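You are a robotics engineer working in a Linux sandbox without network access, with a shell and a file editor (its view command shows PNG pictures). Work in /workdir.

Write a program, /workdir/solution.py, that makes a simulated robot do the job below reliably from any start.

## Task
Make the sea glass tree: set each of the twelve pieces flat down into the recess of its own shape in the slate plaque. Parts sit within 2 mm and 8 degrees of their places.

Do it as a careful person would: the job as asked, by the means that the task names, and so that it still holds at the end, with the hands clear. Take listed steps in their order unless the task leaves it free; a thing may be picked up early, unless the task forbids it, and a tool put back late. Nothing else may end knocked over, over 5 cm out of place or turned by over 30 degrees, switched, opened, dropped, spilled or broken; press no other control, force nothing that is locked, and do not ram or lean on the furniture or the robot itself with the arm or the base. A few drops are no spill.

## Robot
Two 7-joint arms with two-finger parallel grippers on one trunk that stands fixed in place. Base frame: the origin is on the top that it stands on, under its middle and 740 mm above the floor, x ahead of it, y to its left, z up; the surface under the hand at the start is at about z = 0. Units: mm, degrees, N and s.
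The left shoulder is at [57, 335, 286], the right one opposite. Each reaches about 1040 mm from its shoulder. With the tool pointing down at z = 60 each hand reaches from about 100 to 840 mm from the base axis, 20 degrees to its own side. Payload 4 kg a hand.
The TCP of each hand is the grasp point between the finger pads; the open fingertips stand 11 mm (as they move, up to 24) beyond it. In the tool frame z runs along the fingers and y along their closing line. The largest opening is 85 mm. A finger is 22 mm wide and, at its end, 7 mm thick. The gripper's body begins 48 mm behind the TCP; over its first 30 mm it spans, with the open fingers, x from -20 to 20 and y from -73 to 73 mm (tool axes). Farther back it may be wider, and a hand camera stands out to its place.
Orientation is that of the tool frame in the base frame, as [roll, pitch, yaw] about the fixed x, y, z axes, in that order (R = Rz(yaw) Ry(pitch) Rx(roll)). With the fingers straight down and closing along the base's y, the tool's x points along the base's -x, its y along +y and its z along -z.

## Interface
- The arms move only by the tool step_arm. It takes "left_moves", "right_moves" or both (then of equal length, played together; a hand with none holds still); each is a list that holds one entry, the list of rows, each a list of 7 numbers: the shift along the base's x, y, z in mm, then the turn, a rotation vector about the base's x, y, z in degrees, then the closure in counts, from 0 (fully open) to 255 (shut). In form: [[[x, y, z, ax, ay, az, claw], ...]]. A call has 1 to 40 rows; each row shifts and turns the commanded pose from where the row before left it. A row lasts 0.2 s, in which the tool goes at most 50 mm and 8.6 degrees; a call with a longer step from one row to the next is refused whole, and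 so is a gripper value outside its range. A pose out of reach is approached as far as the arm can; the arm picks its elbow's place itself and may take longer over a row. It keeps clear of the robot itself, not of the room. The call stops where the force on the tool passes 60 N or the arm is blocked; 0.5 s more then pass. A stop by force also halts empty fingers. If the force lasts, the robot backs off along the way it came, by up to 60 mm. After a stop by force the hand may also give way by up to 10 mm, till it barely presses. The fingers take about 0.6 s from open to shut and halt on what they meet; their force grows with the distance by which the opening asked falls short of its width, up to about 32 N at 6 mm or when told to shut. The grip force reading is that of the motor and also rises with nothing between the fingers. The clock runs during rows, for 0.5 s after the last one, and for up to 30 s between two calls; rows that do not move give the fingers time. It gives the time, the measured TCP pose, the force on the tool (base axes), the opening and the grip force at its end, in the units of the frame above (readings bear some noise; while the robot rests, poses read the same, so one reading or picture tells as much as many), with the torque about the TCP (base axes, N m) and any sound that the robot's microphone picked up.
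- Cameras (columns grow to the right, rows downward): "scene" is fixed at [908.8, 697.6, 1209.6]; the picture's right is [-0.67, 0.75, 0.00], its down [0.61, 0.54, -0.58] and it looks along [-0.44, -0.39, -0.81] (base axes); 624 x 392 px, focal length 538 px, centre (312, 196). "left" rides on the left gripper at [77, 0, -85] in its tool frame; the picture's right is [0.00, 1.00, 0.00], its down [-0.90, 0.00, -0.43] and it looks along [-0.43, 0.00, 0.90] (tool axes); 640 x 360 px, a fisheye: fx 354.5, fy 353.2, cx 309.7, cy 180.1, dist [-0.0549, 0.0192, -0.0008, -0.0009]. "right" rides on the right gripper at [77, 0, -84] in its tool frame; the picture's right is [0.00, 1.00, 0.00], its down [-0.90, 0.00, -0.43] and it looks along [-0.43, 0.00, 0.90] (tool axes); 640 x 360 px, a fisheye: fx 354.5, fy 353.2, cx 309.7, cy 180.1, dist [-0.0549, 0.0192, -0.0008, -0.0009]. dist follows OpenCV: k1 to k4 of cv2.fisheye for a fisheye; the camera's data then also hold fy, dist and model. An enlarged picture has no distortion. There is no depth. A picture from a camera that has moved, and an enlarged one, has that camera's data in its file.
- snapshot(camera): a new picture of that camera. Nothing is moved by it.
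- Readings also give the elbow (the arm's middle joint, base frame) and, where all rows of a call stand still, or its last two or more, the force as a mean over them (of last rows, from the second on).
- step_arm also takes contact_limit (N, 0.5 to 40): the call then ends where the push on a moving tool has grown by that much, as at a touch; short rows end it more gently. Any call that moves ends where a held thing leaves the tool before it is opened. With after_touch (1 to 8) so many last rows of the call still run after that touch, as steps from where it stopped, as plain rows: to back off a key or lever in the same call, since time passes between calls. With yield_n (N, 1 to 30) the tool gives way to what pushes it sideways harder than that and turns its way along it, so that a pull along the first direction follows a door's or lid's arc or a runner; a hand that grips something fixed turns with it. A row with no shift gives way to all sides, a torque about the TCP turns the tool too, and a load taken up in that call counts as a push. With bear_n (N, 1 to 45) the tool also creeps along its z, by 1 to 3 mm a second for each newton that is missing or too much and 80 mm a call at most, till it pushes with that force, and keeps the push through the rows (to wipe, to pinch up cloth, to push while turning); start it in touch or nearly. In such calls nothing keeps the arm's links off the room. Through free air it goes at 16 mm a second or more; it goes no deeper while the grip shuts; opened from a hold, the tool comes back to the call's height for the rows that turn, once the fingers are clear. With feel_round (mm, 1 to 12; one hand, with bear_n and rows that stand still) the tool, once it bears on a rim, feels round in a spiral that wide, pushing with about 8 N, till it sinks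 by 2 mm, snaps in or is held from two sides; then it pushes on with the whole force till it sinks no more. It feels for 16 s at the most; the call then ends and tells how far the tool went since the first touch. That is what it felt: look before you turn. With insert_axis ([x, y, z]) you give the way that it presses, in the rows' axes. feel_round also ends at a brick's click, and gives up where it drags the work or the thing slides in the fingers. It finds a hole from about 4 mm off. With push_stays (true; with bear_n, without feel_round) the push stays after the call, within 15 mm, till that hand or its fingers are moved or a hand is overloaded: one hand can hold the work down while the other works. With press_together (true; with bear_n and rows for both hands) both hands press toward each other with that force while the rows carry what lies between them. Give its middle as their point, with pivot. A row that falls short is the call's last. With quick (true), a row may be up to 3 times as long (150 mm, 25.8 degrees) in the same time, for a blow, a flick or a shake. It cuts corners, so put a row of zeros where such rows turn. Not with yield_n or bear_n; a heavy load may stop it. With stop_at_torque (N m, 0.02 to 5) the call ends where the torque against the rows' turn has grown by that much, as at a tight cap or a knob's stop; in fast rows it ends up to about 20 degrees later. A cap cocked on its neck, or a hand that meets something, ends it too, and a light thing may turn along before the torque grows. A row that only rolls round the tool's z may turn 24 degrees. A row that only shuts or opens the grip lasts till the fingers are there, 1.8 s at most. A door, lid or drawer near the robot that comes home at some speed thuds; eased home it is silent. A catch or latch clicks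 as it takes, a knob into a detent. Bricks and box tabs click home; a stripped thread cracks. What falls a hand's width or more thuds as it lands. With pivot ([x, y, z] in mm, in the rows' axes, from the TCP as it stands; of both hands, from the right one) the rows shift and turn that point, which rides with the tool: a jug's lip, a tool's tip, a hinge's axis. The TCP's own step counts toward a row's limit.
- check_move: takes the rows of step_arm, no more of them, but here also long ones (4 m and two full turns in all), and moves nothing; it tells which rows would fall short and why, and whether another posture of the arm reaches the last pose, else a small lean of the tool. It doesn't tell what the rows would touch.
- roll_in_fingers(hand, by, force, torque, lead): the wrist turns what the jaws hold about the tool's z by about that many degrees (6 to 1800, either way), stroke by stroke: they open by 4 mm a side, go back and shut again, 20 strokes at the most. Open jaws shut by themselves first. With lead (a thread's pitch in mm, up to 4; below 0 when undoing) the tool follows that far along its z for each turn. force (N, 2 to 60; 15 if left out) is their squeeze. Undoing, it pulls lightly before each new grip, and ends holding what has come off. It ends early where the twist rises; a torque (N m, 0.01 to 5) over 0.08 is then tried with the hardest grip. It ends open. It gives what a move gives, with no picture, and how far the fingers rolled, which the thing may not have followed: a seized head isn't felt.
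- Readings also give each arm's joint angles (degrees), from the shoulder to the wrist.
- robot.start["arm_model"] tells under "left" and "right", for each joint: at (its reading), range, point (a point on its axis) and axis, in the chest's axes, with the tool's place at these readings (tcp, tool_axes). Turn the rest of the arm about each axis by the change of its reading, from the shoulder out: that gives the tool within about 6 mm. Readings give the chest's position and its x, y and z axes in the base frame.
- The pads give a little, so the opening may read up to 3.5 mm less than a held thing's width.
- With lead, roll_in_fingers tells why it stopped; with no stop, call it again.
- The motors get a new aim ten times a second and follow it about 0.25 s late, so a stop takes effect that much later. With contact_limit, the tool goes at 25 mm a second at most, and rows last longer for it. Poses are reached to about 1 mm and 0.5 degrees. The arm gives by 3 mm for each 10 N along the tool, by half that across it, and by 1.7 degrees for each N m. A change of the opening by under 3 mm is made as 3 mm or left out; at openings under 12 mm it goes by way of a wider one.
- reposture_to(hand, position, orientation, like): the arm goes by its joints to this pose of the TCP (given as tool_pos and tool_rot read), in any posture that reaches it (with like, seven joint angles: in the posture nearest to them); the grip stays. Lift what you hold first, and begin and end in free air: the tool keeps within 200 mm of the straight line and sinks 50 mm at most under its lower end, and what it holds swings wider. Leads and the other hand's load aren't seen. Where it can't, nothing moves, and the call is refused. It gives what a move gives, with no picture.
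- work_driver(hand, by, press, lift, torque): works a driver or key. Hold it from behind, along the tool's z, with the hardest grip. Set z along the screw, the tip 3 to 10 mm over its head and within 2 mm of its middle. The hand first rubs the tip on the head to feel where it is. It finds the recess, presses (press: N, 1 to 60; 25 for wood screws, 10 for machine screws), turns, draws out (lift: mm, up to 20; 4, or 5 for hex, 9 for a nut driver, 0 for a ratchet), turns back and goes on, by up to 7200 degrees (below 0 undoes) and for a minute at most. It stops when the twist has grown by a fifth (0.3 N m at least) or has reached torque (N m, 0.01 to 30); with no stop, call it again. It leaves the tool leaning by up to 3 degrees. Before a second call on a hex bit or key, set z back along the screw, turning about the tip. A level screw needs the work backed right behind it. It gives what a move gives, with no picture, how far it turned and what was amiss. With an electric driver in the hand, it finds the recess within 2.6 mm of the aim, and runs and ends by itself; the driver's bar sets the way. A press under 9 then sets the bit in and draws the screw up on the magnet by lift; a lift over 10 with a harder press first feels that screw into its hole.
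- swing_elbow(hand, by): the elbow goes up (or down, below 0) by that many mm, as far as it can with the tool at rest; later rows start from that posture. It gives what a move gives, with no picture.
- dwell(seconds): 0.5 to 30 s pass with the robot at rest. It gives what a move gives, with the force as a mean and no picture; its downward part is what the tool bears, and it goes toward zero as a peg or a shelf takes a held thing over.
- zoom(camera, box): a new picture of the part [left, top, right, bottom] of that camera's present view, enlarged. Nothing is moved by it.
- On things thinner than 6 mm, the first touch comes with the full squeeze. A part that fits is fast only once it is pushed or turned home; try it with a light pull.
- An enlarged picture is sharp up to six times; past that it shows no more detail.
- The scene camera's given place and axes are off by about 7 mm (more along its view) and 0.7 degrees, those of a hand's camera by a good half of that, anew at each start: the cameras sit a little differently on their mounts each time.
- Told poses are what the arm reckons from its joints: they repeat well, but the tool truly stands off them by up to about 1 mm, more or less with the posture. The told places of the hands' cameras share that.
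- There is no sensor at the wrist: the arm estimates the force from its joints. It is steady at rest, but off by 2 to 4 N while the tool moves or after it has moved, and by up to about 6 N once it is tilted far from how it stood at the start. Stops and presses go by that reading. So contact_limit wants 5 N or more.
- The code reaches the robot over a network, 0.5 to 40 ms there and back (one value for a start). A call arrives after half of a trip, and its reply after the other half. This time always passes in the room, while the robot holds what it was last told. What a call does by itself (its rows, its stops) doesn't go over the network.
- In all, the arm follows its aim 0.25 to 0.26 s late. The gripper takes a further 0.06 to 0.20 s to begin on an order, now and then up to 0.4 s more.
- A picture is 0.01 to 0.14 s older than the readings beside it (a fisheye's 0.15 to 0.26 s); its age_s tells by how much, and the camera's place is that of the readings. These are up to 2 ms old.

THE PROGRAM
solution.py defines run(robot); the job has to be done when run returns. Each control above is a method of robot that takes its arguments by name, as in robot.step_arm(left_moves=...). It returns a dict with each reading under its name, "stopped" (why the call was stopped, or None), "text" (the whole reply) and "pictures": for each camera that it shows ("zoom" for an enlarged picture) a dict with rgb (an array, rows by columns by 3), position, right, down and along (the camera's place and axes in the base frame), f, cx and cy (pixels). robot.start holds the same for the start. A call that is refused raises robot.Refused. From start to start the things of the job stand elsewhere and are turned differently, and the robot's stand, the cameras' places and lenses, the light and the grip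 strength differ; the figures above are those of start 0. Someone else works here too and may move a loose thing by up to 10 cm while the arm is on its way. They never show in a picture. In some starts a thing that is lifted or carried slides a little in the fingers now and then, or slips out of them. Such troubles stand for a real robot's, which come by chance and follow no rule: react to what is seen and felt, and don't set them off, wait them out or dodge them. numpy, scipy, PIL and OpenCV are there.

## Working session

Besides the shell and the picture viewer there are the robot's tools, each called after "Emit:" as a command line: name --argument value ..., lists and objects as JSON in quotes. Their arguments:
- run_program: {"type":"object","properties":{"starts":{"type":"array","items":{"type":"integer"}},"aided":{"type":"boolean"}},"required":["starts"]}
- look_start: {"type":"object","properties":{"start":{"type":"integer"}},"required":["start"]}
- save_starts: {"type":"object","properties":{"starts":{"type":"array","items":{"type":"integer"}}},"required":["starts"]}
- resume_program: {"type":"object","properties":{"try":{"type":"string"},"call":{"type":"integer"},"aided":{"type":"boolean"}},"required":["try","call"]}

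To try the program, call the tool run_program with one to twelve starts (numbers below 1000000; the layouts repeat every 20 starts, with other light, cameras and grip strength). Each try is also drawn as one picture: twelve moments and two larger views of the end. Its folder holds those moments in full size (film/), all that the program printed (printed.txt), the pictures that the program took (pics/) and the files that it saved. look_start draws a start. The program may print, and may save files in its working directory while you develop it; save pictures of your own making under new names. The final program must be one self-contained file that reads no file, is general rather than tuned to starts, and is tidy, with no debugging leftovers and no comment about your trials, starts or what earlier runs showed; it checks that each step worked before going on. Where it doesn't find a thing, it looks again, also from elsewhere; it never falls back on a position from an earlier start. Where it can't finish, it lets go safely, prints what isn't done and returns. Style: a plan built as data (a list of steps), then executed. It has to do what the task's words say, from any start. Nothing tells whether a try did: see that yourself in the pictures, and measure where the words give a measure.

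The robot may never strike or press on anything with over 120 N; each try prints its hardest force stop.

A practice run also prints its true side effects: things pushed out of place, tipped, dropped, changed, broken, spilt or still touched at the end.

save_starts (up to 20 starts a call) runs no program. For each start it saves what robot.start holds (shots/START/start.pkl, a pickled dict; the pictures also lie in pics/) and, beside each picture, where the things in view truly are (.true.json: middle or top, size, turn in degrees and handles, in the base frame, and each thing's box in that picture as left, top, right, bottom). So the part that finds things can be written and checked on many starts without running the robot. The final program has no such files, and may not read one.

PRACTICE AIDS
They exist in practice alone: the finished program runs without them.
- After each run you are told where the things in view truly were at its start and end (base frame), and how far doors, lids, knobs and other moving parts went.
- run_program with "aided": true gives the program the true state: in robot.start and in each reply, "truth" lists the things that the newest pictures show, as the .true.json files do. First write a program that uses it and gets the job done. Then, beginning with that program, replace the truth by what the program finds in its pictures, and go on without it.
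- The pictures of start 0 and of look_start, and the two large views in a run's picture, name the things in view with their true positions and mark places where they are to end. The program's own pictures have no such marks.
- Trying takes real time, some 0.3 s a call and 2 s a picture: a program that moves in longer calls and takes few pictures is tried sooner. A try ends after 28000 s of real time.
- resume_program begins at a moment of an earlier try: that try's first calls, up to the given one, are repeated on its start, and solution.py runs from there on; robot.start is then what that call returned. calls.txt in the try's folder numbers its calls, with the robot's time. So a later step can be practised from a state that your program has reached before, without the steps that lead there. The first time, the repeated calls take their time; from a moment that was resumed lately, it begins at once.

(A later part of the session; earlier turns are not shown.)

```bash
cd /workdir; cat src/40_arm.py src/50_grasps.py
```

```text
# ---------------------------------------------------------------- arms

SIDES = {"left": 1, "right": -1}
SHOULDER = np.array([60, 330, 286.0])
UPPER_ARM, FOREARM, WRIST_TO_TCP = 420.8, 314.3, 309.5
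JOINT_LOW = np.array([-175, -126, -175, 15, -175, -117, -175.0])
JOINT_HIGH = np.array([175, 126, 175, 145, 175, 117, 175.0])
TOOL_DOWN = np.diag([-1.0, 1.0, -1.0])
ROWS_PER_CALL = 40
SHUT, WIDEST = 255, 85.3
TRAVEL_HEIGHT = 75      # of the hand's lowest point: over everything on the table
TOUCH = 7               # N: the push at which a guarded move ends

# A hand's camera in the tool frame, and its fisheye lens.
MOUNT = pose((77.5, 0, -84.3), np.array([(0, 1, 0), (-0.9025, 0, -0.4307), (-0.4307, 0, 0.9025)]).T)
LENS_FOCAL, LENS_CENTRE, LENS_SIZE = 354.0, np.array([309.7, 180.1]), np.array([640, 360])


def joint_angles(side, tools, swivel=0.0):
    """Joint angles for tool poses with the elbow swivelled from upright; NaN out of reach."""
    sign = SIDES[side]
    rotation = tools[..., :3, :3]
    line = tools[..., :3, 3] - WRIST_TO_TCP * rotation[..., 2] - SHOULDER * (1, sign, 1)
    length, along = norm(line)[..., None], unit(line)
    cos = (UPPER_ARM ** 2 + length ** 2 - FOREARM ** 2) / (2 * UPPER_ARM * length)
    up = unit(Z - along[..., 2:] * along)
    out = np.cos(np.radians(swivel)) * up + np.sin(np.radians(swivel)) * np.cross(along, up)
    upper = unit(cos * along + np.sqrt(np.maximum(1 - cos ** 2, 0)) * out)
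    frame, angles = np.eye(3), []
    for link in (upper, unit(line - UPPER_ARM * upper), rotation[..., 2]):
        local = np.einsum("...ji,...j->...i", frame, link)
        angles += [np.degrees(np.arctan2(local[..., 1], local[..., 0])), angle(local, Z)]
        frame = frame @ turn(Z, angles[-2]) @ turn(Y, angles[-1])
    local = np.einsum("...ji,...j->...i", frame, -rotation[..., 0])
    angles.append(np.degrees(np.arctan2(local[..., 1], local[..., 0])))
    angles = np.stack(angles, -1) * (-sign, 1, sign, 1, sign, 1, sign)
    return np.where(np.abs(cos) < 1, angles, np.nan)


def joint_room(angles):
    return np.nan_to_num(np.minimum(angles - JOINT_LOW, JOINT_HIGH - angles).min(-1), nan=-90)


def comfort(side, tools):
    """How many degrees the arm has to spare at these tool poses, up to 25."""
    return np.max([np.minimum(joint_room(joint_angles(side, tools, swivel)), 25) - abs(swivel) / 5
                   for swivel in (0, -25, 25, -50, 50)], axis=0)


def leg(start, end, laps=0):
    """Waypoints along a straight line, with so many extra laps about the tool's axis."""
    tip = swing(start[:3, 2], end[:3, 2])
    rest = (turn(tip) @ start[:3, :3]).T @ end[:3, :3]
    roll = yaw_of(rest) + 360 * laps
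    count = int(max(np.hypot(norm(tip), roll) / 33, norm((end - start)[:3, 3]) / 135)) + 1
    share = np.arange(1, count + 1) / count
    return list(pose(start[:3, 3] + share[:, None] * (end - start)[:3, 3],
                     turn(tip, share) @ start[:3, :3] @ turn(Z, roll * share)))


def refined(start, path):
    return np.array([nudged(a, difference(a, b) * share)
                     for a, b in zip([start] + path, path) for share in (0.25, 0.5, 0.75, 1)])


def camera_pose(position, axis, roll):
    """The tool poses that put a hand's camera at these places, looking along these axes."""
    looking_down = turn(Z, roll) @ np.array([(0, 1, 0), (1, 0, 0), (0, 0, -1.0)]).T
    return pose(position, turn(swing(-Z, axis)) @ looking_down) @ inverse(MOUNT)


class Arm:
    """One arm with its gripper and camera."""

    def __init__(self, robot, side):
        self.robot, self.side, self.sign = robot, side, SIDES[side]
        self.claw = 0
        self.correction = np.eye(4)     # from the camera's told pose to its true one
        self.piece = self.grasp = None  # what the hand holds, and how
        self.home = pose((440, 300 * self.sign, 220), turn(Z, 180) @ TOOL_DOWN)
        self.parking = pose((330, 660 * self.sign, 250), turn(Z, 180 + 50 * self.sign) @ TOOL_DOWN)
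        self.read(robot.start)

    def read(self, reply):
        side = self.side
        rotation = Rotation.from_euler("xyz", reply[side + "_tool_rot"], degrees=True)
        self.tool = pose(reply[side + "_tool_pos"], rotation.as_matrix())
        self.width = reply[side + "_gripper_width"]
        self.joints = np.array(reply[side + "_joint angles"])

    def solids(self):
        return hand_solids(self.tool, self.width)

    def is_parked(self):
        return near(self.tool, self.parking, 20, 15)

    def held_frame(self):
        return self.tool @ inverse(self.grasp.tools[0])

    def look(self, point, span):
        """An enlarged picture of about span mm around a point."""
        local = apply(inverse(self.tool @ MOUNT @ self.correction), [point])[0]
        off_axis = np.radians(angle(local, Z))
        pixel = LENS_CENTRE + LENS_FOCAL * off_axis * (1 - 0.05 * off_axis ** 2) * unit(local[:2])
        return self.zoom(pixel, min(LENS_FOCAL * span / 2 / norm(local), LENS_SIZE[1] / 2))

    def zoom(self, pixel, half):
        pixel = np.clip(pixel, half, LENS_SIZE - half)
        box = np.clip(np.r_[pixel - half, pixel + half], 0, np.tile(LENS_SIZE, 2))
        picture = self.robot.zoom(camera=self.side, box=box.tolist())["pictures"]["zoom"]
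        return View(picture, self.correction, self.solids()[:7])

    def rows(self, path, mm, degrees):
        """Rows from where the tool is through the waypoints, rounded as the controller does."""
        rows, now = [], self.tool
        for end in path:
            change = difference(now, end)
            count = int(np.ceil(max(norm(change[:3]) / mm, norm(change[3:]) / degrees) - 1e-3))
            for left in range(count, 0, -1):
                change = difference(now, end) / left
                change = np.r_[change[:3].round(1), change[3:].round(2)]
                rows.append([*change.tolist(), self.claw])
                now = nudged(now, change)
        return rows

    def still(self, count):
        return [[0.0] * 6 + [self.claw]] * count

    def play(self, rows, **options):
        """Runs rows; tells whether they all ran, without a touch or a block."""
        for first in range(0, len(rows), ROWS_PER_CALL):
            moves = {self.side + "_moves": [rows[first:first + ROWS_PER_CALL]]}
            reply = self.robot.step_arm(**moves, **options)
            self.read(reply)
            if reply["stopped"]:
                return False
        return True

    def follow(self, path, mm=46):
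        """Moves through waypoints and comes to rest."""
        if not (self.play(self.rows(path, mm, 8.4) + self.still(3)) and near(self.tool, path[-1], 6, 3)):
            raise OutOfReach(f"the {self.side} arm stopped short")

    def settle(self, goal):
        """Moves to a pose nearby and corrects what the arm misses it by."""
        self.follow([goal], mm=20)
        for _ in range(2):
            if not near(self.tool, goal, 0.45, 0.4):
                self.play(self.rows([goal], 20, 8.4) + self.still(1))

    def feel(self, goal):
        """Moves slowly till the goal or a touch; tells how many mm were left to go."""
        way = unit((goal - self.tool)[:3, 3])
        self.play(self.rows([goal], 3, 2) + self.still(1), contact_limit=TOUCH)
        return float((goal - self.tool)[:3, 3] @ way)

    def reaches(self, path):
        try:
            reply = self.robot.check_move(**{self.side + "_moves": [self.rows(path, 2000, 60) or self.still(1)]})
        except self.robot.Refused:
            return False
        return "fall short" not in reply["text"]

    def ways(self, start, end, last_joint=0.0):
        """The two ways round from start to end, the one that spares the last joint first."""

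        def strain(way):
            last = joint_angles(self.side, np.r_[[start], refined(start, way)])[:, 6]
            last = np.unwrap(np.r_[last_joint, last[np.isfinite(last)]], period=360)
            return max(abs(last[-1]), 170) + len(way) / 10

        return sorted(sorted((leg(start, end, laps) for laps in (-1, 0, 1)), key=len)[:2], key=strain)

    def route(self, goal, then, obstacles):
        """Waypoints over the things on the table to a goal, from which the arm can go on
        through the poses in then; None if there are none."""
        boxes = hand_boxes(10, WIDEST)

        def raised(tool):
            return shifted(tool, Z * max(TRAVEL_HEIGHT - lowest(tool, boxes), 0))

        rise, over = raised(self.tool), raised(goal)
        middles = self.ways(rise, over, self.joints[6])
        middles += [way + self.ways(self.home, over)[0] for way in self.ways(rise, self.home, self.joints[6])]
        for middle in middles:
            middle = [raised(tool) for tool in middle]
            own = hand_boxes(self.width, max(self.width, WIDEST - self.claw / 3))
            if (clearance(refined(rise, middle), own, obstacles).min() > 1
                    and self.reaches([rise, *middle, goal, *then])):
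                return [rise, *middle, goal]
        return None

    def unwind(self):
        """Rises and takes the home pose by the joints, in the posture that has the most room."""
        self.play(self.rows([shifted(self.tool, Z * max(220 - self.tool[2, 3], 0))], 30, 8) + self.still(1))
        orientation = Rotation.from_matrix(self.home[:3, :3]).as_euler("xyz", degrees=True)
        try:
            self.read(self.robot.reposture_to(
                hand=self.side, position=self.home[:3, 3].tolist(), orientation=orientation.tolist(),
                like=joint_angles(self.side, self.home).tolist()))
        except self.robot.Refused:
            pass

    def set_opening(self, width):
        """Sets the opening that the next rows ask for."""
        self.claw = int(np.clip(round((WIDEST - width) * 3), 0, SHUT))

    def open_to(self, width):
        self.set_opening(width)
        self.play(self.still(4))


# ---------------------------------------------------------------- ways to hold a piece


@dataclass
class Grasps:
    """Tool poses in a piece's frame, with the width held and how unsure each hold is."""
    tools: np.ndarray
    widths: np.ndarray
    flaws: np.ndarray

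    def __getitem__(self, which):
        which = np.atleast_1d(which)
        return Grasps(self.tools[which], self.widths[which], self.flaws[which])

    def boxes(self, gap):
        """The hand's boxes as its fingers go from the piece to gap mm off it."""
        return hand_boxes(self.widths, self.widths + 2 * gap)


def grasps_at(centre, closing, approach, shift, depth, width, flaws):
    """Grasps whose fingertips go depth beyond a centre, with the pads shifted aside."""
    closing = np.broadcast_to(closing, approach.shape)
    aside = np.cross(closing, approach)
    places = centre + shift[:, None] * aside + (depth - tip_depth(width))[:, None] * approach
    tools = pose(places, np.stack([aside, closing, approach], -1))
    return Grasps(tools, np.full(len(tools), width), flaws)[np.isfinite(flaws)]


def edge_grasps(piece, closing):
    """Grasps across the piece's rim, the pads closing along this direction in its plane."""
    across = np.cross(closing, Z)
    along, aside = piece.outline @ closing[:2], piece.outline @ across[:2]
    spans = [aside[sign * along > (sign * along).max() - 0.03] for sign in (1, -1)]
    low, high = max(span.min() for span in spans), min(span.max() for span in spans)
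    width, middle = np.ptp(along), (low + high) / 2
    skew = np.degrees(np.arctan2(max(low - high, 0), width))
    backing = max(min(middle - span.min(), span.max() - middle) for span in spans)
    flaw = 0.8 * np.clip(1 - backing / 2.5, 0, 1) + (skew / 12) ** 2
    tilt, shift, depth = combinations(range(-180, 180, 15), (-7, -3.5, 0, 3.5, 7), (-0.7, 0.8, 2.2, 4.5, 8))
    approach = turn(closing, tilt) @ -Z
    heights = np.arange(-5.25, 4.8, 0.25)
    covers, offsets = [], []
    for sign in (1, -1):
        line = sign * max(low - high, 0) / 2 * across + heights[:, None] * Z
        sideways = np.abs(np.cross(closing, approach) @ line.T - shift[:, None])
        covered = (sideways < PAD_HALF - 2) & (approach @ line.T < depth[:, None])
        covers.append(0.25 * covered.sum(1))
        offsets.append((sideways * covered).sum(1) / np.maximum(covered.sum(1), 1))
    cover = np.min(covers, 0)
    flaws = (flaw + 0.45 * np.maximum(5.5 - cover, 0) + 0.03 * np.maximum(8 - cover, 0)
             + (np.max(offsets, 0) / 11) ** 2 + 0.6 * np.abs(approach @ across))
    flaws[(cover < 3) | (skew > 24)] = np.inf
    centre = (along.max() + along.min()) / 2 * closing + middle * across
    return grasps_at(centre, closing, approach, shift, depth, width, flaws)


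def face_grasps(piece):
    """Grasps with a pad on each of the piece's faces."""
    points = combinations(range(-30, 31), range(-30, 31), [0]).T
    points = points[piece.solid(np.eye(4)).outside(points) < -2]
    heading, shift, depth = combinations(range(0, 360, 10), (-8, -4, 0, 4, 8), (-6, -3, 0, 3, 7))
    approach = turn(Z, heading) @ X
    covered = ((np.abs(np.cross(Z, approach) @ points.T - shift[:, None]) < PAD_HALF - 1)
               & (approach @ points.T < depth[:, None] - 1))
    area = covered.sum(1)
    flaws = np.maximum(150 - area, 0) / 90 + norm(covered @ points) / np.maximum(area, 1) / 25
    flaws[area < 40] = np.inf
    return grasps_at(np.zeros(3), Z, approach, shift, depth, THICKNESS, flaws)


@functools.lru_cache(maxsize=2)
def all_grasps(piece):
    closings = np.r_[at_height(piece.normals, 0), turn(Z, np.arange(0, 180, 7.5)) @ X]
    parts = [edge_grasps(piece, closing) for closing in closings] + [face_grasps(piece)]
    tools, widths, flaws = (np.concatenate([getattr(part, name) for part in parts])
                            for name in ("tools", "widths", "flaws"))
    return Grasps(np.r_[tools, tools @ flat_pose(0, 0, 0, 180)], np.tile(widths, 2), np.tile(flaws, 2))
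```

```bash
cd /workdir; cat src/60_scene.py
```

```text
# ---------------------------------------------------------------- choosing what to do

APPROACH_GAP, RELEASE_GAP = 3.0, 2.5    # mm between each pad and the piece
HOVER = 45                              # mm from which a hand looks before it goes in
LAY_COST, HANDOVER_COST, UPSIDE_DOWN_COST = 3.0, 4.0, 9.0
FLIPPED = pose(rotation=turn(X, 180))


def tightness(room):
    return np.where(room < 0.6, np.inf, 0.5 * np.maximum(3 - room, 0))


def strain(ease):
    return np.where(ease < 2, np.inf, ((25 - ease) / 18) ** 2)


def drop_heights(frame, grasps, level):
    """How far above a resting frame the piece must be let go, for the hand to clear a level."""
    return np.maximum(level + 0.5 - lowest(frame @ grasps.tools, grasps.boxes(RELEASE_GAP)), 0)


def lay_costs(grasps):
    """What it takes to finish by way of laying the piece flat, and whether face up."""
    up, down = (drop_heights(frame, grasps, -THICKNESS / 2) for frame in (np.eye(4), FLIPPED))
    costs = LAY_COST + np.where(up < 3, 0.5 * up, np.where(down < 3, UPSIDE_DOWN_COST + 0.5 * down, np.inf))
    return costs + np.maximum(0.75 - np.abs(grasps.tools[:, 2, 2]), 0) * 4, up < 3


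class Scene:
    """Where things are, and what moves that leaves open."""

    def __init__(self):
        self.table = self.plaque = None
        self.boards = []
        self.loose = {}
        self.seated = set()

    def supports(self):
        return [TABLE, slab(self.plaque, PLAQUE_SIZE)] + [slab(board, BOARD_SIZE) for board in self.boards]

    def pieces(self, skip=None):
        frames = {**self.loose, **{piece: self.plaque @ piece.seat for piece in self.seated}}
        return [piece.solid(frame) for piece, frame in frames.items() if piece is not skip]

    def obstacles(self, skip=None):
        return self.supports() + ROBOT_FEET + self.pieces(skip)

    def in_recess(self, fit):
        """Whether a piece, fitted from several sides, lies flat on the floor of its recess."""
        off = difference(self.plaque @ fit.piece.seat, fit.frame)
        return (fit.error < PASSABLE and norm(off[:2]) < 2.5 and abs(off[2]) < 1.6
                and norm(off[3:5]) < 3 and abs(off[5]) < 7)

    def pick_costs(self, arm, piece, grasps):
        tools = self.loose[piece] @ grasps.tools
        costs = grasps.flaws + (angle(tools[:, :3, 2], -Z) / 50) ** 2
        costs[lowest(tools, grasps.boxes(APPROACH_GAP)) < 1] = np.inf
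        left = np.flatnonzero(costs < 6)
        costs[costs >= 6] = np.inf
        costs[left] += tightness(clearance(tools[left], grasps[left].boxes(APPROACH_GAP), self.obstacles(piece), 3))
        left = np.flatnonzero(np.isfinite(costs))
        if len(left):
            ends = [tools[left], backed(tools[left], HOVER), shifted(tools[left], Z * HOVER)]
            costs[left] += strain(np.min([comfort(arm.side, end) for end in ends], 0))
        return costs

    def seat_costs(self, arm, piece, grasps):
        frame = self.plaque @ piece.seat
        drops = drop_heights(frame, grasps, PLAQUE_SIZE[2])
        costs = np.where(drops < 2.6, 1.5 * grasps.flaws + 0.4 * drops, np.inf)
        left = np.flatnonzero(np.isfinite(costs))
        if len(left):
            tools = shifted(frame @ grasps.tools[left], drops[left, None] * Z)
            others = self.supports()[2:] + ROBOT_FEET + self.pieces(piece)
            costs[left] += 0.5 * tightness(clearance(tools, grasps[left].boxes(RELEASE_GAP), others, 3) + 0.5)
            costs[left] += strain(np.minimum(comfort(arm.side, tools), comfort(arm.side, shifted(tools, Z * HOVER))))
        return costs

    def takings(self, arm, piece):
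        """The grasps with which an arm could take a piece over and go on, with their costs."""
        grasps = all_grasps(piece)
        grasps = grasps[(grasps.tools[:, 2, 2] < -0.8) & (grasps.flaws < 2.2)]
        costs = grasps.flaws + np.minimum(self.seat_costs(arm, piece, grasps), lay_costs(grasps)[0])
        order = np.argsort(costs)[:700]
        return grasps[order], costs[order]

    @staticmethod
    def handovers(grasp, takings, takings_costs):
        """The cost of each taking from a hand that holds the piece by this grasp."""
        giver = hand_solids(grasp.tools[0], grasp.widths[0], RELEASE_GAP)
        room = clearance(takings.tools, takings.boxes(APPROACH_GAP), giver, 4)
        return HANDOVER_COST + grasp.flaws[0] + takings_costs + tightness(room - 0.5)

    def best_pick(self, arms, piece, shunned):
        """The arm and grasp with which a loose piece gets home at the least cost, and that cost."""
        grasps = all_grasps(piece)
        best = (np.inf, None, None)
        options = []
        for arm, other in (arms, arms[::-1]):
            costs = self.pick_costs(arm, piece, grasps)
            costs += 0.002 * np.maximum(-arm.sign * (self.loose[piece] - self.plaque)[1, 3], 0)
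            for side, tool in shunned:
                alike = np.abs(self.loose[piece] @ grasps.tools - tool)[:, :3, :3].max((1, 2)) < 0.3
                costs += alike * (2.0 if side == arm.side else 1.0)
            left = np.flatnonzero(np.isfinite(costs))
            if len(left):
                totals = costs[left] + np.minimum(self.seat_costs(arm, piece, grasps[left]), lay_costs(grasps[left])[0])
                best = min(best, (totals.min(), arm, grasps[left[totals.argmin()]]), key=lambda b: b[0])
                options += [(costs[i] + grasps.flaws[i], arm, other, i) for i in left]
        takings = functools.cache(lambda arm: self.takings(arm, piece))
        for cost, arm, other, i in sorted(options, key=lambda option: option[0])[:240]:
            if cost + HANDOVER_COST >= best[0]:
                break
            theirs, costs = takings(other)
            worth = cost + HANDOVER_COST + costs < best[0]
            if worth.any():
                total = cost - grasps.flaws[i] + self.handovers(grasps[i], theirs[worth], costs[worth]).min()
                best = min(best, (total, arm, grasps[i]), key=lambda b: b[0])
        return best

    def free_spots(self, arm, face_up):
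        """Frames in which the held piece could be laid flat on a board, the best first."""
        x, y, yaw = combinations(range(-50, 51, 25), range(-80, 81, 20), range(0, 360, 20))
        spots = pose(np.c_[x, y, np.full(len(x), BOARD_SIZE[2] + THICKNESS / 2)], turn(Z, yaw))
        spots = np.concatenate([board @ spots for board in self.boards]) @ (np.eye(4) if face_up else FLIPPED)
        tools = spots @ arm.grasp.tools[0]
        costs = (strain(comfort(arm.side, tools)) + norm(spots[:, :2, 3] - (380, 120 * arm.sign)) / 200
                 + np.abs(joint_angles(arm.side, tools)[:, 6] - arm.joints[6]) / 200)
        for solid in self.pieces(arm.piece):
            away = norm(spots[:, :3, 3] - solid.middle)
            costs += np.where(away < 54, np.inf, np.maximum(80 - away, 0) / 12)
        costs += tightness(clearance(tools, arm.grasp.boxes(APPROACH_GAP), ROBOT_FEET + self.pieces(arm.piece)))
        return [spots[i] for i in np.argsort(costs)[:60:6] if np.isfinite(costs[i])]


def meeting_frames(giver, taker, taking):
    """Frames of the piece in which the two hands could meet, the best first."""
    places = combinations((400, 480), (-70, 0, 70), (170, 250)).T
    frames = pose(places[:, None], TRIAL_ROTATIONS).reshape(-1, 4, 4)
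    gives, takes = frames @ giver.grasp.tools[0], frames @ taking.tools[0]
    apart = (takes - gives)[:, 1, 2] * giver.sign
    boxes = hand_boxes(10, 60)
    left = np.flatnonzero((apart > 0.8) & (np.maximum(gives[:, 2, 2], takes[:, 2, 2]) < 0.3)
                          & (np.minimum(lowest(gives, boxes), lowest(takes, boxes)) > TRAVEL_HEIGHT))
    frames, gives, takes = frames[left], gives[left], takes[left]
    costs = frames[:, 2, 3] / 400 - 0.5 * apart[left]
    for arm, tools in ((giver, gives), (taker, takes)):
        costs += strain(np.minimum(comfort(arm.side, tools), comfort(arm.side, backed(tools, 2 * HOVER))) - 3)
        costs += np.nan_to_num(np.abs(joint_angles(arm.side, tools)[:, [2, 4, 6]]) / (150, 200, 400), nan=9).sum(1)
    return [frames[i] for i in np.argsort(costs)[:40:5] if np.isfinite(costs[i])]


def viewpoints(arm, point, solids, distance):
    """Tool poses from which the arm's camera sees a point, the directions they look from,
    and what each costs."""
    tilt, heading, roll, aiming = combinations((14, 38), range(0, 360, 30), range(0, 360, 30), (0.45, 1))
    sights = turn(Z, heading) @ turn(Y, tilt) @ Z
    axes = unit(-aiming[:, None] * sights - (1 - aiming[:, None]) * Z)
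    tools = camera_pose(point + distance * sights, axes, roll)
    costs = 2 * strain(comfort(arm.side, tools) - 4)
    costs[np.sum(sights * (tools @ MOUNT)[:, :3, 1], 1) < -0.05] = np.inf
    costs[clearance(tools, hand_boxes(10, WIDEST), solids, 25) < 25] = np.inf
    for solid in solids:
        costs += 3 * np.array([solid.hides(point[None], point + distance * sight)[0] for sight in sights])
    usable = np.isfinite(costs)
    return tools[usable], sights[usable], costs[usable]
```

```bash
cd /workdir; cat src/70_job.py
```

```text
# ---------------------------------------------------------------- the job

# Where the left camera is put to search the table, what it looks at, and its roll.
STATIONS = (((170, 150, 440), (290, 150, 0), 0), ((330, -20, 420), (330, 130, 0), 90),
            ((500, 300, 440), (390, 300, 0), 180))
FURTHER_STATIONS = (((400, 560, 420), (330, 440, 0), 180), ((330, 330, 400), (170, 360, 0), 180),
                    ((300, 60, 400), (160, 60, 0), 180), ((450, 200, 400), (560, 200, 0), 0))
CLOSE_UP = 235      # mm from which a piece is looked at
STEPS_PER_PIECE, ROUNDS = 20, 4


@dataclass
class Step:
    action: str
    arguments: tuple = ()


class Job:
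    def __init__(self, robot):
        self.arms = [Arm(robot, side) for side in SIDES]
        self.scene = Scene()
        self.sightings = []                                 # (colour, point) not yet looked at closely
        self.last_seen = {}                                 # where each piece was last known to be
        self.shunned = {piece: [] for piece in PIECES}      # grasps that have failed

    def attempt(self, step, subject):
        """Carries out a step; tells whether it worked."""
        try:
            getattr(self, step.action)(*step.arguments)
            return True
        except Trouble as trouble:
            print(f"{subject}: {trouble}")
        for arm in self.arms:
            self.notice_loss(arm)
        return False

    # ------------------------------------------------------------ moving

    def other(self, arm):
        return self.arms[arm is self.arms[0]]

    def travel(self, arm, goal, then=(), alone=True):
        """Takes a hand to a goal; unless they are to meet, the other hand gives way first."""
        if alone:
            self.park(self.other(arm))
        obstacles = ROBOT_FEET + self.other(arm).solids()
        path = arm.route(goal, then, obstacles)
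        if path is None and alone and arm.route(arm.home, (), obstacles) is None:
            arm.unwind()
            path = arm.route(goal, then, obstacles)
        if path is None:
            raise OutOfReach(f"the {arm.side} arm finds no way to {goal[:3, 3].round()}")
        try:
            arm.follow(path)
        finally:
            self.check_grip(arm)

    def park(self, arm):
        if not arm.is_parked():
            try:
                self.travel(arm, arm.parking, alone=False)
            except OutOfReach:
                arm.unwind()
                self.travel(arm, arm.parking, alone=False)

    def first_reached(self, arm, goals):
        """Travels to the first of some (goal, then) that can be reached; tells which."""
        for i, (goal, then) in enumerate(goals):
            try:
                self.travel(arm, goal, then)
                return i
            except OutOfReach:
                continue
        raise OutOfReach(f"the {arm.side} arm reaches none of its poses")

    # ------------------------------------------------------------ looking

    def tour(self, stations):
        """Wide views from these stations and their mirror images, with the arm that took each."""
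        views = []
        for arm in sorted(self.arms, key=Arm.is_parked):
            if arm.piece is None:
                arm.set_opening(WIDEST)
            for position, target, roll in stations:
                position, target = (np.multiply(point, (1, arm.sign, 1)) for point in (position, target))
                try:
                    self.travel(arm, camera_pose(position, target - position, roll * arm.sign))
                except OutOfReach:
                    continue
                for column in (190, 430):
                    views.append((arm, arm.zoom(np.array([column, 180]), 180)))
                    views[-1][1].screens += ROBOT_FEET + self.other(arm).solids()
        if len(views) < 4:
            raise Trouble("the arms reach too few places to look from")
        return views

    def survey(self):
        """Finds the plaque and the boards, and notes where things of the pieces' colours show."""
        scene = self.scene
        tour = self.tour(STATIONS)
        views = [view for _, view in tour]
        scene.table, plaque, boards = spot_furniture(views)
        if scene.plaque is None:
            scene.plaque = self.calibrate(plaque)
            for arm, view in tour:
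                view.camera = view.told @ arm.correction
        else:
            plaque = fit_plaque(views, plaque, PIECES, scene.seated, reaches=(6, 4, 2, 1.5)).frame
            if not near(plaque, scene.plaque, 2, 0.8):
                scene.plaque = plaque
        scene.boards = [fit_board(views, board).frame for board in boards]
        self.note_colours(views)

    def calibrate(self, plaque):
        """Finds how each camera sits on its hand, from all-round views of the plaque."""
        sights = []
        for arm in self.arms[::-1]:
            for _ in zip(range(7), self.circle(arm, plaque[:3, 3], 315, turning=True)):
                view = arm.look(plaque[:3, 3], 270)
                rough = fit_plaque([view], plaque, PIECES, reaches=(10, 8, 5, 3))
                fit = fit_plaque([view], rough.frame, PIECES, freedom=FREE)
                if fit.error < PASSABLE and fit.seen > 0.5:
                    sights.append((arm, view.told, inverse(view.told) @ fit.frame))
                if sum(sight[0] is arm for sight in sights) == 4:
                    break
        if any(sum(sight[0] is arm for sight in sights) < 2 for arm in self.arms):
            raise Trouble("the plaque is not where it seemed to be")

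        def unpack(values):
            corrections = {arm: nudged(np.eye(4), values[6 * i:6 * i + 6]) for i, arm in enumerate(self.arms)}
            return corrections, nudged(plaque, (*values[12:14], 0, 0, 0, values[14]))

        def misfits(values):
            corrections, frame = unpack(values)
            errors = [difference(frame, told @ corrections[arm] @ seen) for arm, told, seen in sights]
            return np.r_[np.ravel(np.divide(errors, (0.4, 0.4, 0.4, 0.15, 0.15, 0.08))),
                         values[:12] / np.tile((4, 4, 4, 0.5, 0.5, 0.5), 2)]

        corrections, plaque = unpack(least_squares(misfits, np.zeros(15), loss="soft_l1", f_scale=2).x)
        for arm in self.arms:
            arm.correction = corrections[arm]
        return plaque

    def note_colours(self, views):
        scene = self.scene
        ground = np.dstack([GRID, np.full(GRID.shape[:2], 20)])
        weight = scene.table * np.where(scene.supports()[1].outside(ground - 12 * Z) < 0, 0.12, 1)
        for solid in scene.pieces():
            weight[norm(GRID - solid.middle[:2]) < 24] = 0
        self.sightings = []
        for colour, strength in spot_colours(views, 20).items():
            count = sum(piece.colour == colour for piece in self.missing())
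            self.sightings += [(colour, np.r_[place, 20.0]) for _, place in peaks(strength * weight, count + 3)]

    def missing(self):
        known = {*self.scene.loose, *self.scene.seated, *(arm.piece for arm in self.arms)}
        return [piece for piece in PIECES if piece not in known]

    def circle(self, arm, point, distance, turning=False):
        """Takes the camera round a point, to as new a direction as can be had at each yield."""
        if arm.piece is None:
            arm.set_opening(WIDEST)
        tools, sights, costs = viewpoints(arm, point, ROBOT_FEET + [TABLE], distance)
        last_joints = np.nan_to_num(joint_angles(arm.side, tools)[:, 6])
        while np.isfinite(costs).any():
            effort = np.maximum(norm(tools[:, :3, 3] - arm.tool[:3, 3]) / 230, np.abs(last_joints - arm.joints[6]) / 42)
            effort = np.maximum(effort, angle(tools[:, :3, 2], arm.tool[:3, 2]) / 42)
            best = np.argmin(costs + effort * (0.3 if turning else 0.7))
            costs[best] = np.inf
            try:
                self.travel(arm, tools[best])
            except OutOfReach:
                costs += 3 * (np.abs(tools - tools[best])[:, :3, :3].max((1, 2)) < 0.6)
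                continue
            costs += np.maximum(60 - angle(sights, sights[best]), 0) / 6
            if turning:
                costs += np.maximum(100 - np.abs(last_joints - last_joints[best]), 0) / 12
            yield

    def looker(self, point):
        """The arm that is best placed to look at a point."""

        def merit(arm):
            choice = len(viewpoints(arm, point, ROBOT_FEET + [TABLE], CLOSE_UP)[0])
            own_side = arm.sign * (point - self.scene.plaque[:3, 3])[1]
            return min(choice, 90) + 0.1 * own_side - 8 * arm.is_parked()

        return max(self.arms, key=merit)

    def inspect(self, colour, point):
        """Looks closely at a point for a missing piece of this colour, and notes how it lies."""
        scene, arm = self.scene, self.looker(point)
        pieces = [piece for piece in self.missing() if piece.colour == colour]
        views, best = [], None
        for _ in zip(range(6), self.circle(arm, point, CLOSE_UP)):
            views.append(arm.look(point, 100))
            if len(views) < 3:
                continue
            best, *others = recognise(views, pieces, point, scene.supports(), scene.pieces()) or [None]
            if best is None or gap_below(best.piece, best.frame, scene.supports()) < -7:
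                return
            rivals = [fit.doubt for fit in others
                      if fit.piece is not best.piece or not near(fit.frame, best.frame, 3, 12)]
            if best.error < SURE and 1.25 * best.doubt < min(rivals, default=1):
                break
            if len(views) > 3 and best.error > 0.45:
                return
        if best and scene.in_recess(best):
            scene.seated.add(best.piece)
        elif best and best.error < PASSABLE:
            scene.loose[best.piece] = best.frame

    def identify(self):
        """Looks closely at the sightings, the strongest of each colour first."""
        while True:
            wanted = [piece.colour for piece in self.missing()]
            batch = [sighting for colour in set(wanted) for sighting in
                     [s for s in self.sightings if s[0] == colour][:wanted.count(colour)]]
            if not batch:
                return
            self.sightings = [s for s in self.sightings if not any(s is taken for taken in batch)]
            sign = -1 if self.arms[1].is_parked() else 1
            for colour, point in sorted(batch, key=lambda sighting: sign * sighting[1][1]):
                self.inspect(colour, point)

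    def find(self, piece):
        """Looks for a piece: where it last was, then all over the table, then from elsewhere."""
        if piece in self.last_seen:
            self.inspect(piece.colour, self.last_seen.pop(piece))
        if piece in self.missing():
            self.survey()
            self.identify()
        if piece in self.missing():
            self.note_colours([view for _, view in self.tour(STATIONS + FURTHER_STATIONS)])
            self.identify()
        if piece in self.missing():
            raise Trouble("it is nowhere to be seen")

    def lose(self, piece, point):
        self.scene.loose.pop(piece, None)
        self.scene.seated.discard(piece)
        self.last_seen[piece] = np.r_[point[:2], 20.0]

    def notice_loss(self, arm):
        """Tells whether a held piece has left the fingers, and notes where."""
        lost = arm.piece is not None and arm.width < 6
        if lost:
            self.lose(arm.piece, arm.tool[:3, 3])
            arm.piece = None
        return lost

    def check_grip(self, arm):
        if self.notice_loss(arm):
            raise Trouble("it has slipped out of the fingers")

    def measure_grip(self, arm, view=None):
        """Finds how the piece sits in the fingers."""
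        self.check_grip(arm)
        piece, expected = arm.piece, arm.held_frame()
        view = view or arm.look(expected[:3, 3], 70)
        freedom = np.kron(np.eye(2), arm.tool[:3, :3]) * (3, 0.3, 0.35, 0.3, 1.5, 6)
        fit = fit_piece([view], piece, expected, freedom=freedom)
        if fit.error > SURE:
            normal, aside = expected[:3, 2], arm.tool[:3, 0]
            loosely = np.kron(np.eye(2), arm.tool[:3, :3]) * (4, 0.5, 2, 2, 10, 10)
            others = [fit_piece([view], piece, nudged(expected, np.r_[shift * aside, spin * normal]), freedom=loosely)
                      for shift, spin in combinations((-4, 0, 4), (-24, -12, 0, 12, 24)).T]
            fit = min([fit] + others, key=lambda other: other.error * (1 if other is fit else 1.3))
        if fit.error > PASSABLE:
            raise Trouble("it is not seen clearly in the fingers")
        arm.grasp = Grasps((inverse(fit.frame) @ arm.tool)[None], np.array([arm.width + 0.2]), arm.grasp.flaws)

    def review(self):
        """Looks at the seated pieces from three sides; any doubtful one is looked at closely."""
        scene = self.scene
        arm = self.looker(scene.plaque[:3, 3])
        seats = {piece: scene.plaque @ piece.seat for piece in scene.seated}
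        views = {piece: [] for piece in seats}
        for _ in zip(range(3), self.circle(arm, scene.plaque[:3, 3], 380)):
            for piece, seat in seats.items():
                views[piece].append(arm.look(seat[:3, 3], 80))
        for piece, seat in seats.items():
            if not scene.in_recess(fit_piece(views[piece], piece, seat, scene.supports()[1:2] + scene.pieces(piece))):
                self.lose(piece, seat[:3, 3])
                self.inspect(piece.colour, self.last_seen.pop(piece))

    # ------------------------------------------------------------ handling

    def close_on(self, arm, piece, grasp):
        arm.open_to(0)
        if not -9 < arm.width - grasp.widths[0] < 3:
            arm.open_to(max(arm.width, grasp.widths[0]) + 2 * APPROACH_GAP)
            raise Trouble("the fingers did not close on it as planned")
        arm.piece, arm.grasp = piece, grasp

    def let_go(self, arm):
        """Opens the fingers a little and draws the hand back."""
        arm.piece = None
        arm.open_to(arm.width + 0.5 + 2 * RELEASE_GAP)
        arm.follow([backed(arm.tool, 12), backed(arm.tool, HOVER)])

    def pick(self, arm, piece, grasp):
        scene = self.scene
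        frame, obstacles = scene.loose[piece], scene.obstacles(piece)
        tool = frame @ grasp.tools[0]
        self.shunned[piece].append((arm.side, tool))
        gap = next((gap for gap in (6, 5, 4) if clearance(tool[None], grasp.boxes(gap), obstacles)[0] > 2.5), APPROACH_GAP)
        arm.set_opening(grasp.widths[0] + 2 * gap)
        self.travel(arm, backed(tool, HOVER), [tool, shifted(tool, Z * HOVER)])
        freedom = RESTING if abs(frame[2, 2]) > 0.9995 else np.array([2, 2, 0.3, 0.5, 0.5, 3])
        fit = fit_piece([arm.look(frame[:3, 3], 75)], piece, frame, obstacles[1:], freedom=freedom)
        self.lose(piece, frame[:3, 3])
        if fit.error > PASSABLE or not near(fit.frame, frame, 4, 8):
            raise Trouble("it no longer lies as it did")
        tool = fit.frame @ grasp.tools[0]
        reach = tip_depth(grasp.widths[0]) - apply(inverse(grasp.tools[0]), piece.skin)[:, 2].min()
        arm.settle(backed(tool, min(reach + 4, 20)))
        try:
            if arm.feel(tool) > 2.5:
                raise Trouble("a finger met something on the way down")
            self.close_on(arm, piece, grasp)
        except Trouble:
            arm.follow([backed(arm.tool, HOVER)])
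            raise
        arm.follow([shifted(arm.tool, Z * 8), shifted(arm.tool, Z * HOVER)], mm=20)
        self.measure_grip(arm)

    def seat(self, arm):
        """Sets the held piece into its recess, looking at both before each try."""
        scene, piece = self.scene, arm.piece
        goal = scene.plaque @ piece.seat @ arm.grasp.tools[0]
        self.travel(arm, shifted(goal, Z * HOVER), [goal])
        for aside in ((0, 0), (0, 0), (1.3, 0), (-1.3, 0), (0, 1.3), (0, -1.3)):
            view = arm.look((scene.plaque @ piece.seat + arm.held_frame())[:3, 3] / 2, 115)
            self.measure_grip(arm, view)
            if not np.isfinite(scene.seat_costs(arm, piece, arm.grasp)[0]):
                raise Trouble("it has shifted in the fingers")
            empty = [other for other in PIECES if other not in scene.seated]
            plaque = fit_plaque([view], scene.plaque, empty, solids=scene.pieces() + [piece.solid(arm.held_frame())],
                                freedom=np.array([3, 3, 0.5, 0.05, 0.05, 0.5]))
            seat = plaque.frame @ piece.seat
            if plaque.error > PASSABLE or not near(seat, scene.plaque @ piece.seat, 4, 2):
                self.survey()
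                raise Trouble("the plaque has moved")
            drop = drop_heights(seat, arm.grasp, PLAQUE_SIZE[2])[0]
            goal = shifted(seat @ arm.grasp.tools[0], (*aside, max(drop, 0.3)))
            rim = PLAQUE_SIZE[2] - RECESS_FLOOR - max(drop, 0.3)
            arm.settle(shifted(goal, Z * (rim + 2.5)))
            if arm.feel(goal) < rim - 2.4:
                break
            arm.follow([shifted(goal, Z * HOVER)])
        else:
            raise Trouble("it does not go into its recess")
        self.check_grip(arm)
        self.let_go(arm)
        fit = fit_piece([arm.look(seat[:3, 3], 70)], piece, seat, scene.supports()[1:2] + scene.pieces(), freedom=LEVEL)
        if fit.error < SURE and near(fit.frame, seat, 1.8, 6):
            scene.seated.add(piece)
        else:
            self.lose(piece, seat[:3, 3])

    def lay_down(self, arm):
        """Lays the held piece flat on a free part of a board."""
        piece, face_up = arm.piece, bool(lay_costs(arm.grasp)[1][0] or arm.grasp.tools[0, 2, 2] < 0)
        spots = self.scene.free_spots(arm, face_up)
        goals = [shifted(spot @ arm.grasp.tools[0], Z * (0.4 + drop_heights(spot, arm.grasp, BOARD_SIZE[2])[0]))
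                 for spot in spots]
        best = self.first_reached(arm, [(shifted(goal, Z * 14), [goal]) for goal in goals])
        self.check_grip(arm)
        arm.feel(goals[best])
        self.lose(piece, spots[best][:3, 3])
        self.let_go(arm)
        fit = fit_piece([arm.look(spots[best][:3, 3], 75)], piece, spots[best], self.scene.pieces(), freedom=RESTING)
        if fit.error < SURE:
            self.scene.loose[piece] = fit.frame

    def hand_over(self, giver, taking):
        """Passes the held piece to the other hand, which takes it from its upper side."""
        taker, piece = self.other(giver), giver.piece
        frames = meeting_frames(giver, taker, taking)
        taker.set_opening(taking.widths[0] + 2 * APPROACH_GAP)
        for frame in frames:
            give, take = frame @ giver.grasp.tools[0], frame @ taking.tools[0]
            try:
                self.travel(giver, give, [backed(give, 2 * HOVER)])
                self.travel(taker, backed(take, 2 * HOVER), [take], alone=False)
                break
            except OutOfReach:
                continue
        else:
            raise Trouble("the hands find no way to meet")
        try:
            self.measure_grip(giver)
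            frame = giver.held_frame()
            taker.follow([backed(frame @ taking.tools[0], HOVER)])
            fit = fit_piece([taker.look(frame[:3, 3], 75)], piece, frame, giver.solids()[:7],
                            freedom=np.array([1, 1, 1, 0.5, 0.5, 0.5]))
            if fit.error > PASSABLE or not near(fit.frame, frame, 5, 6):
                raise Trouble("the other hand does not see it clearly")
            take = fit.frame @ taking.tools[0]
            taker.settle(backed(take, 16))
            if taker.feel(take) > 2:
                raise Trouble("the other hand met something on its way")
            self.close_on(taker, piece, taking)
        except Trouble:
            taker.follow([backed(taker.tool, 2 * HOVER)])
            raise
        self.let_go(giver)
        giver.follow([backed(giver.tool, HOVER)])
        self.measure_grip(taker)

    # ------------------------------------------------------------ deciding

    def next_step(self, piece, failed):
        """The step that brings a piece nearer to its recess, sparing those that have just failed."""
        scene = self.scene
        arm = next((arm for arm in self.arms if arm.piece is piece), None)
        if arm is None and piece not in scene.loose:
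            return Step("find", (piece,))
        if arm is None:
            _, arm, grasp = scene.best_pick(self.arms, piece, self.shunned[piece])
            return Step("pick", (arm, piece, grasp)) if arm else None
        options = [(scene.seat_costs(arm, piece, arm.grasp)[0] - 1, Step("seat", (arm,))),
                   (min(lay_costs(arm.grasp)[0][0], 99), Step("lay_down", (arm,)))]
        if options[0][0] > HANDOVER_COST:
            takings, costs = scene.takings(self.other(arm), piece)
            costs = scene.handovers(arm.grasp, takings, costs)
            options.append((costs.min(), Step("hand_over", (arm, takings[costs.argmin()]))))
        return min(options, key=lambda option: option[0] + 5 * failed.count(option[1].action))[1]

    def place(self, piece):
        """Brings one piece into its recess, by as many steps as that takes."""
        failed = []
        for _ in range(STEPS_PER_PIECE):
            if piece in self.scene.seated or "find" in failed or len(failed) > 3:
                break
            step = self.next_step(piece, failed)
            if step is None:
                raise Trouble("the fingers cannot get at it")
            failed = [] if self.attempt(step, piece.name) else failed + [step.action]
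        self.empty_hands()

    def empty_hands(self):
        for arm in self.arms:
            for _ in range(3):
                if arm.piece is not None:
                    self.attempt(Step("lay_down", (arm,)), arm.piece.name)

    def place_all(self):
        """Places the pieces that are not yet in, those that lie face up first, and checks them."""
        scene = self.scene

        def order(piece):
            frame = scene.loose.get(piece, FLIPPED)
            return frame[2, 2] < 0.99, frame[1, 3]

        for _ in range(ROUNDS):
            for piece in sorted(set(PIECES) - scene.seated, key=order):
                self.attempt(Step("place", (piece,)), piece.name)
            if len(scene.seated) == len(PIECES):
                self.review()
            if len(scene.seated) == len(PIECES):
                return

    def withdraw(self):
        self.empty_hands()
        for arm in self.arms:
            self.park(arm)


PLAN = [Step("survey"), Step("identify"), Step("place_all")]


def run(robot):
    job = Job(robot)
    for step in PLAN:
        if not any(job.attempt(step, step.action) for _ in range(3)):
            break
    job.attempt(Step("withdraw"), "withdraw")
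    undone = [piece.name for piece in PIECES if piece not in job.scene.seated]
    print("Not in its recess: " + ", ".join(undone) if undone else "All twelve pieces sit in their recesses.")
```

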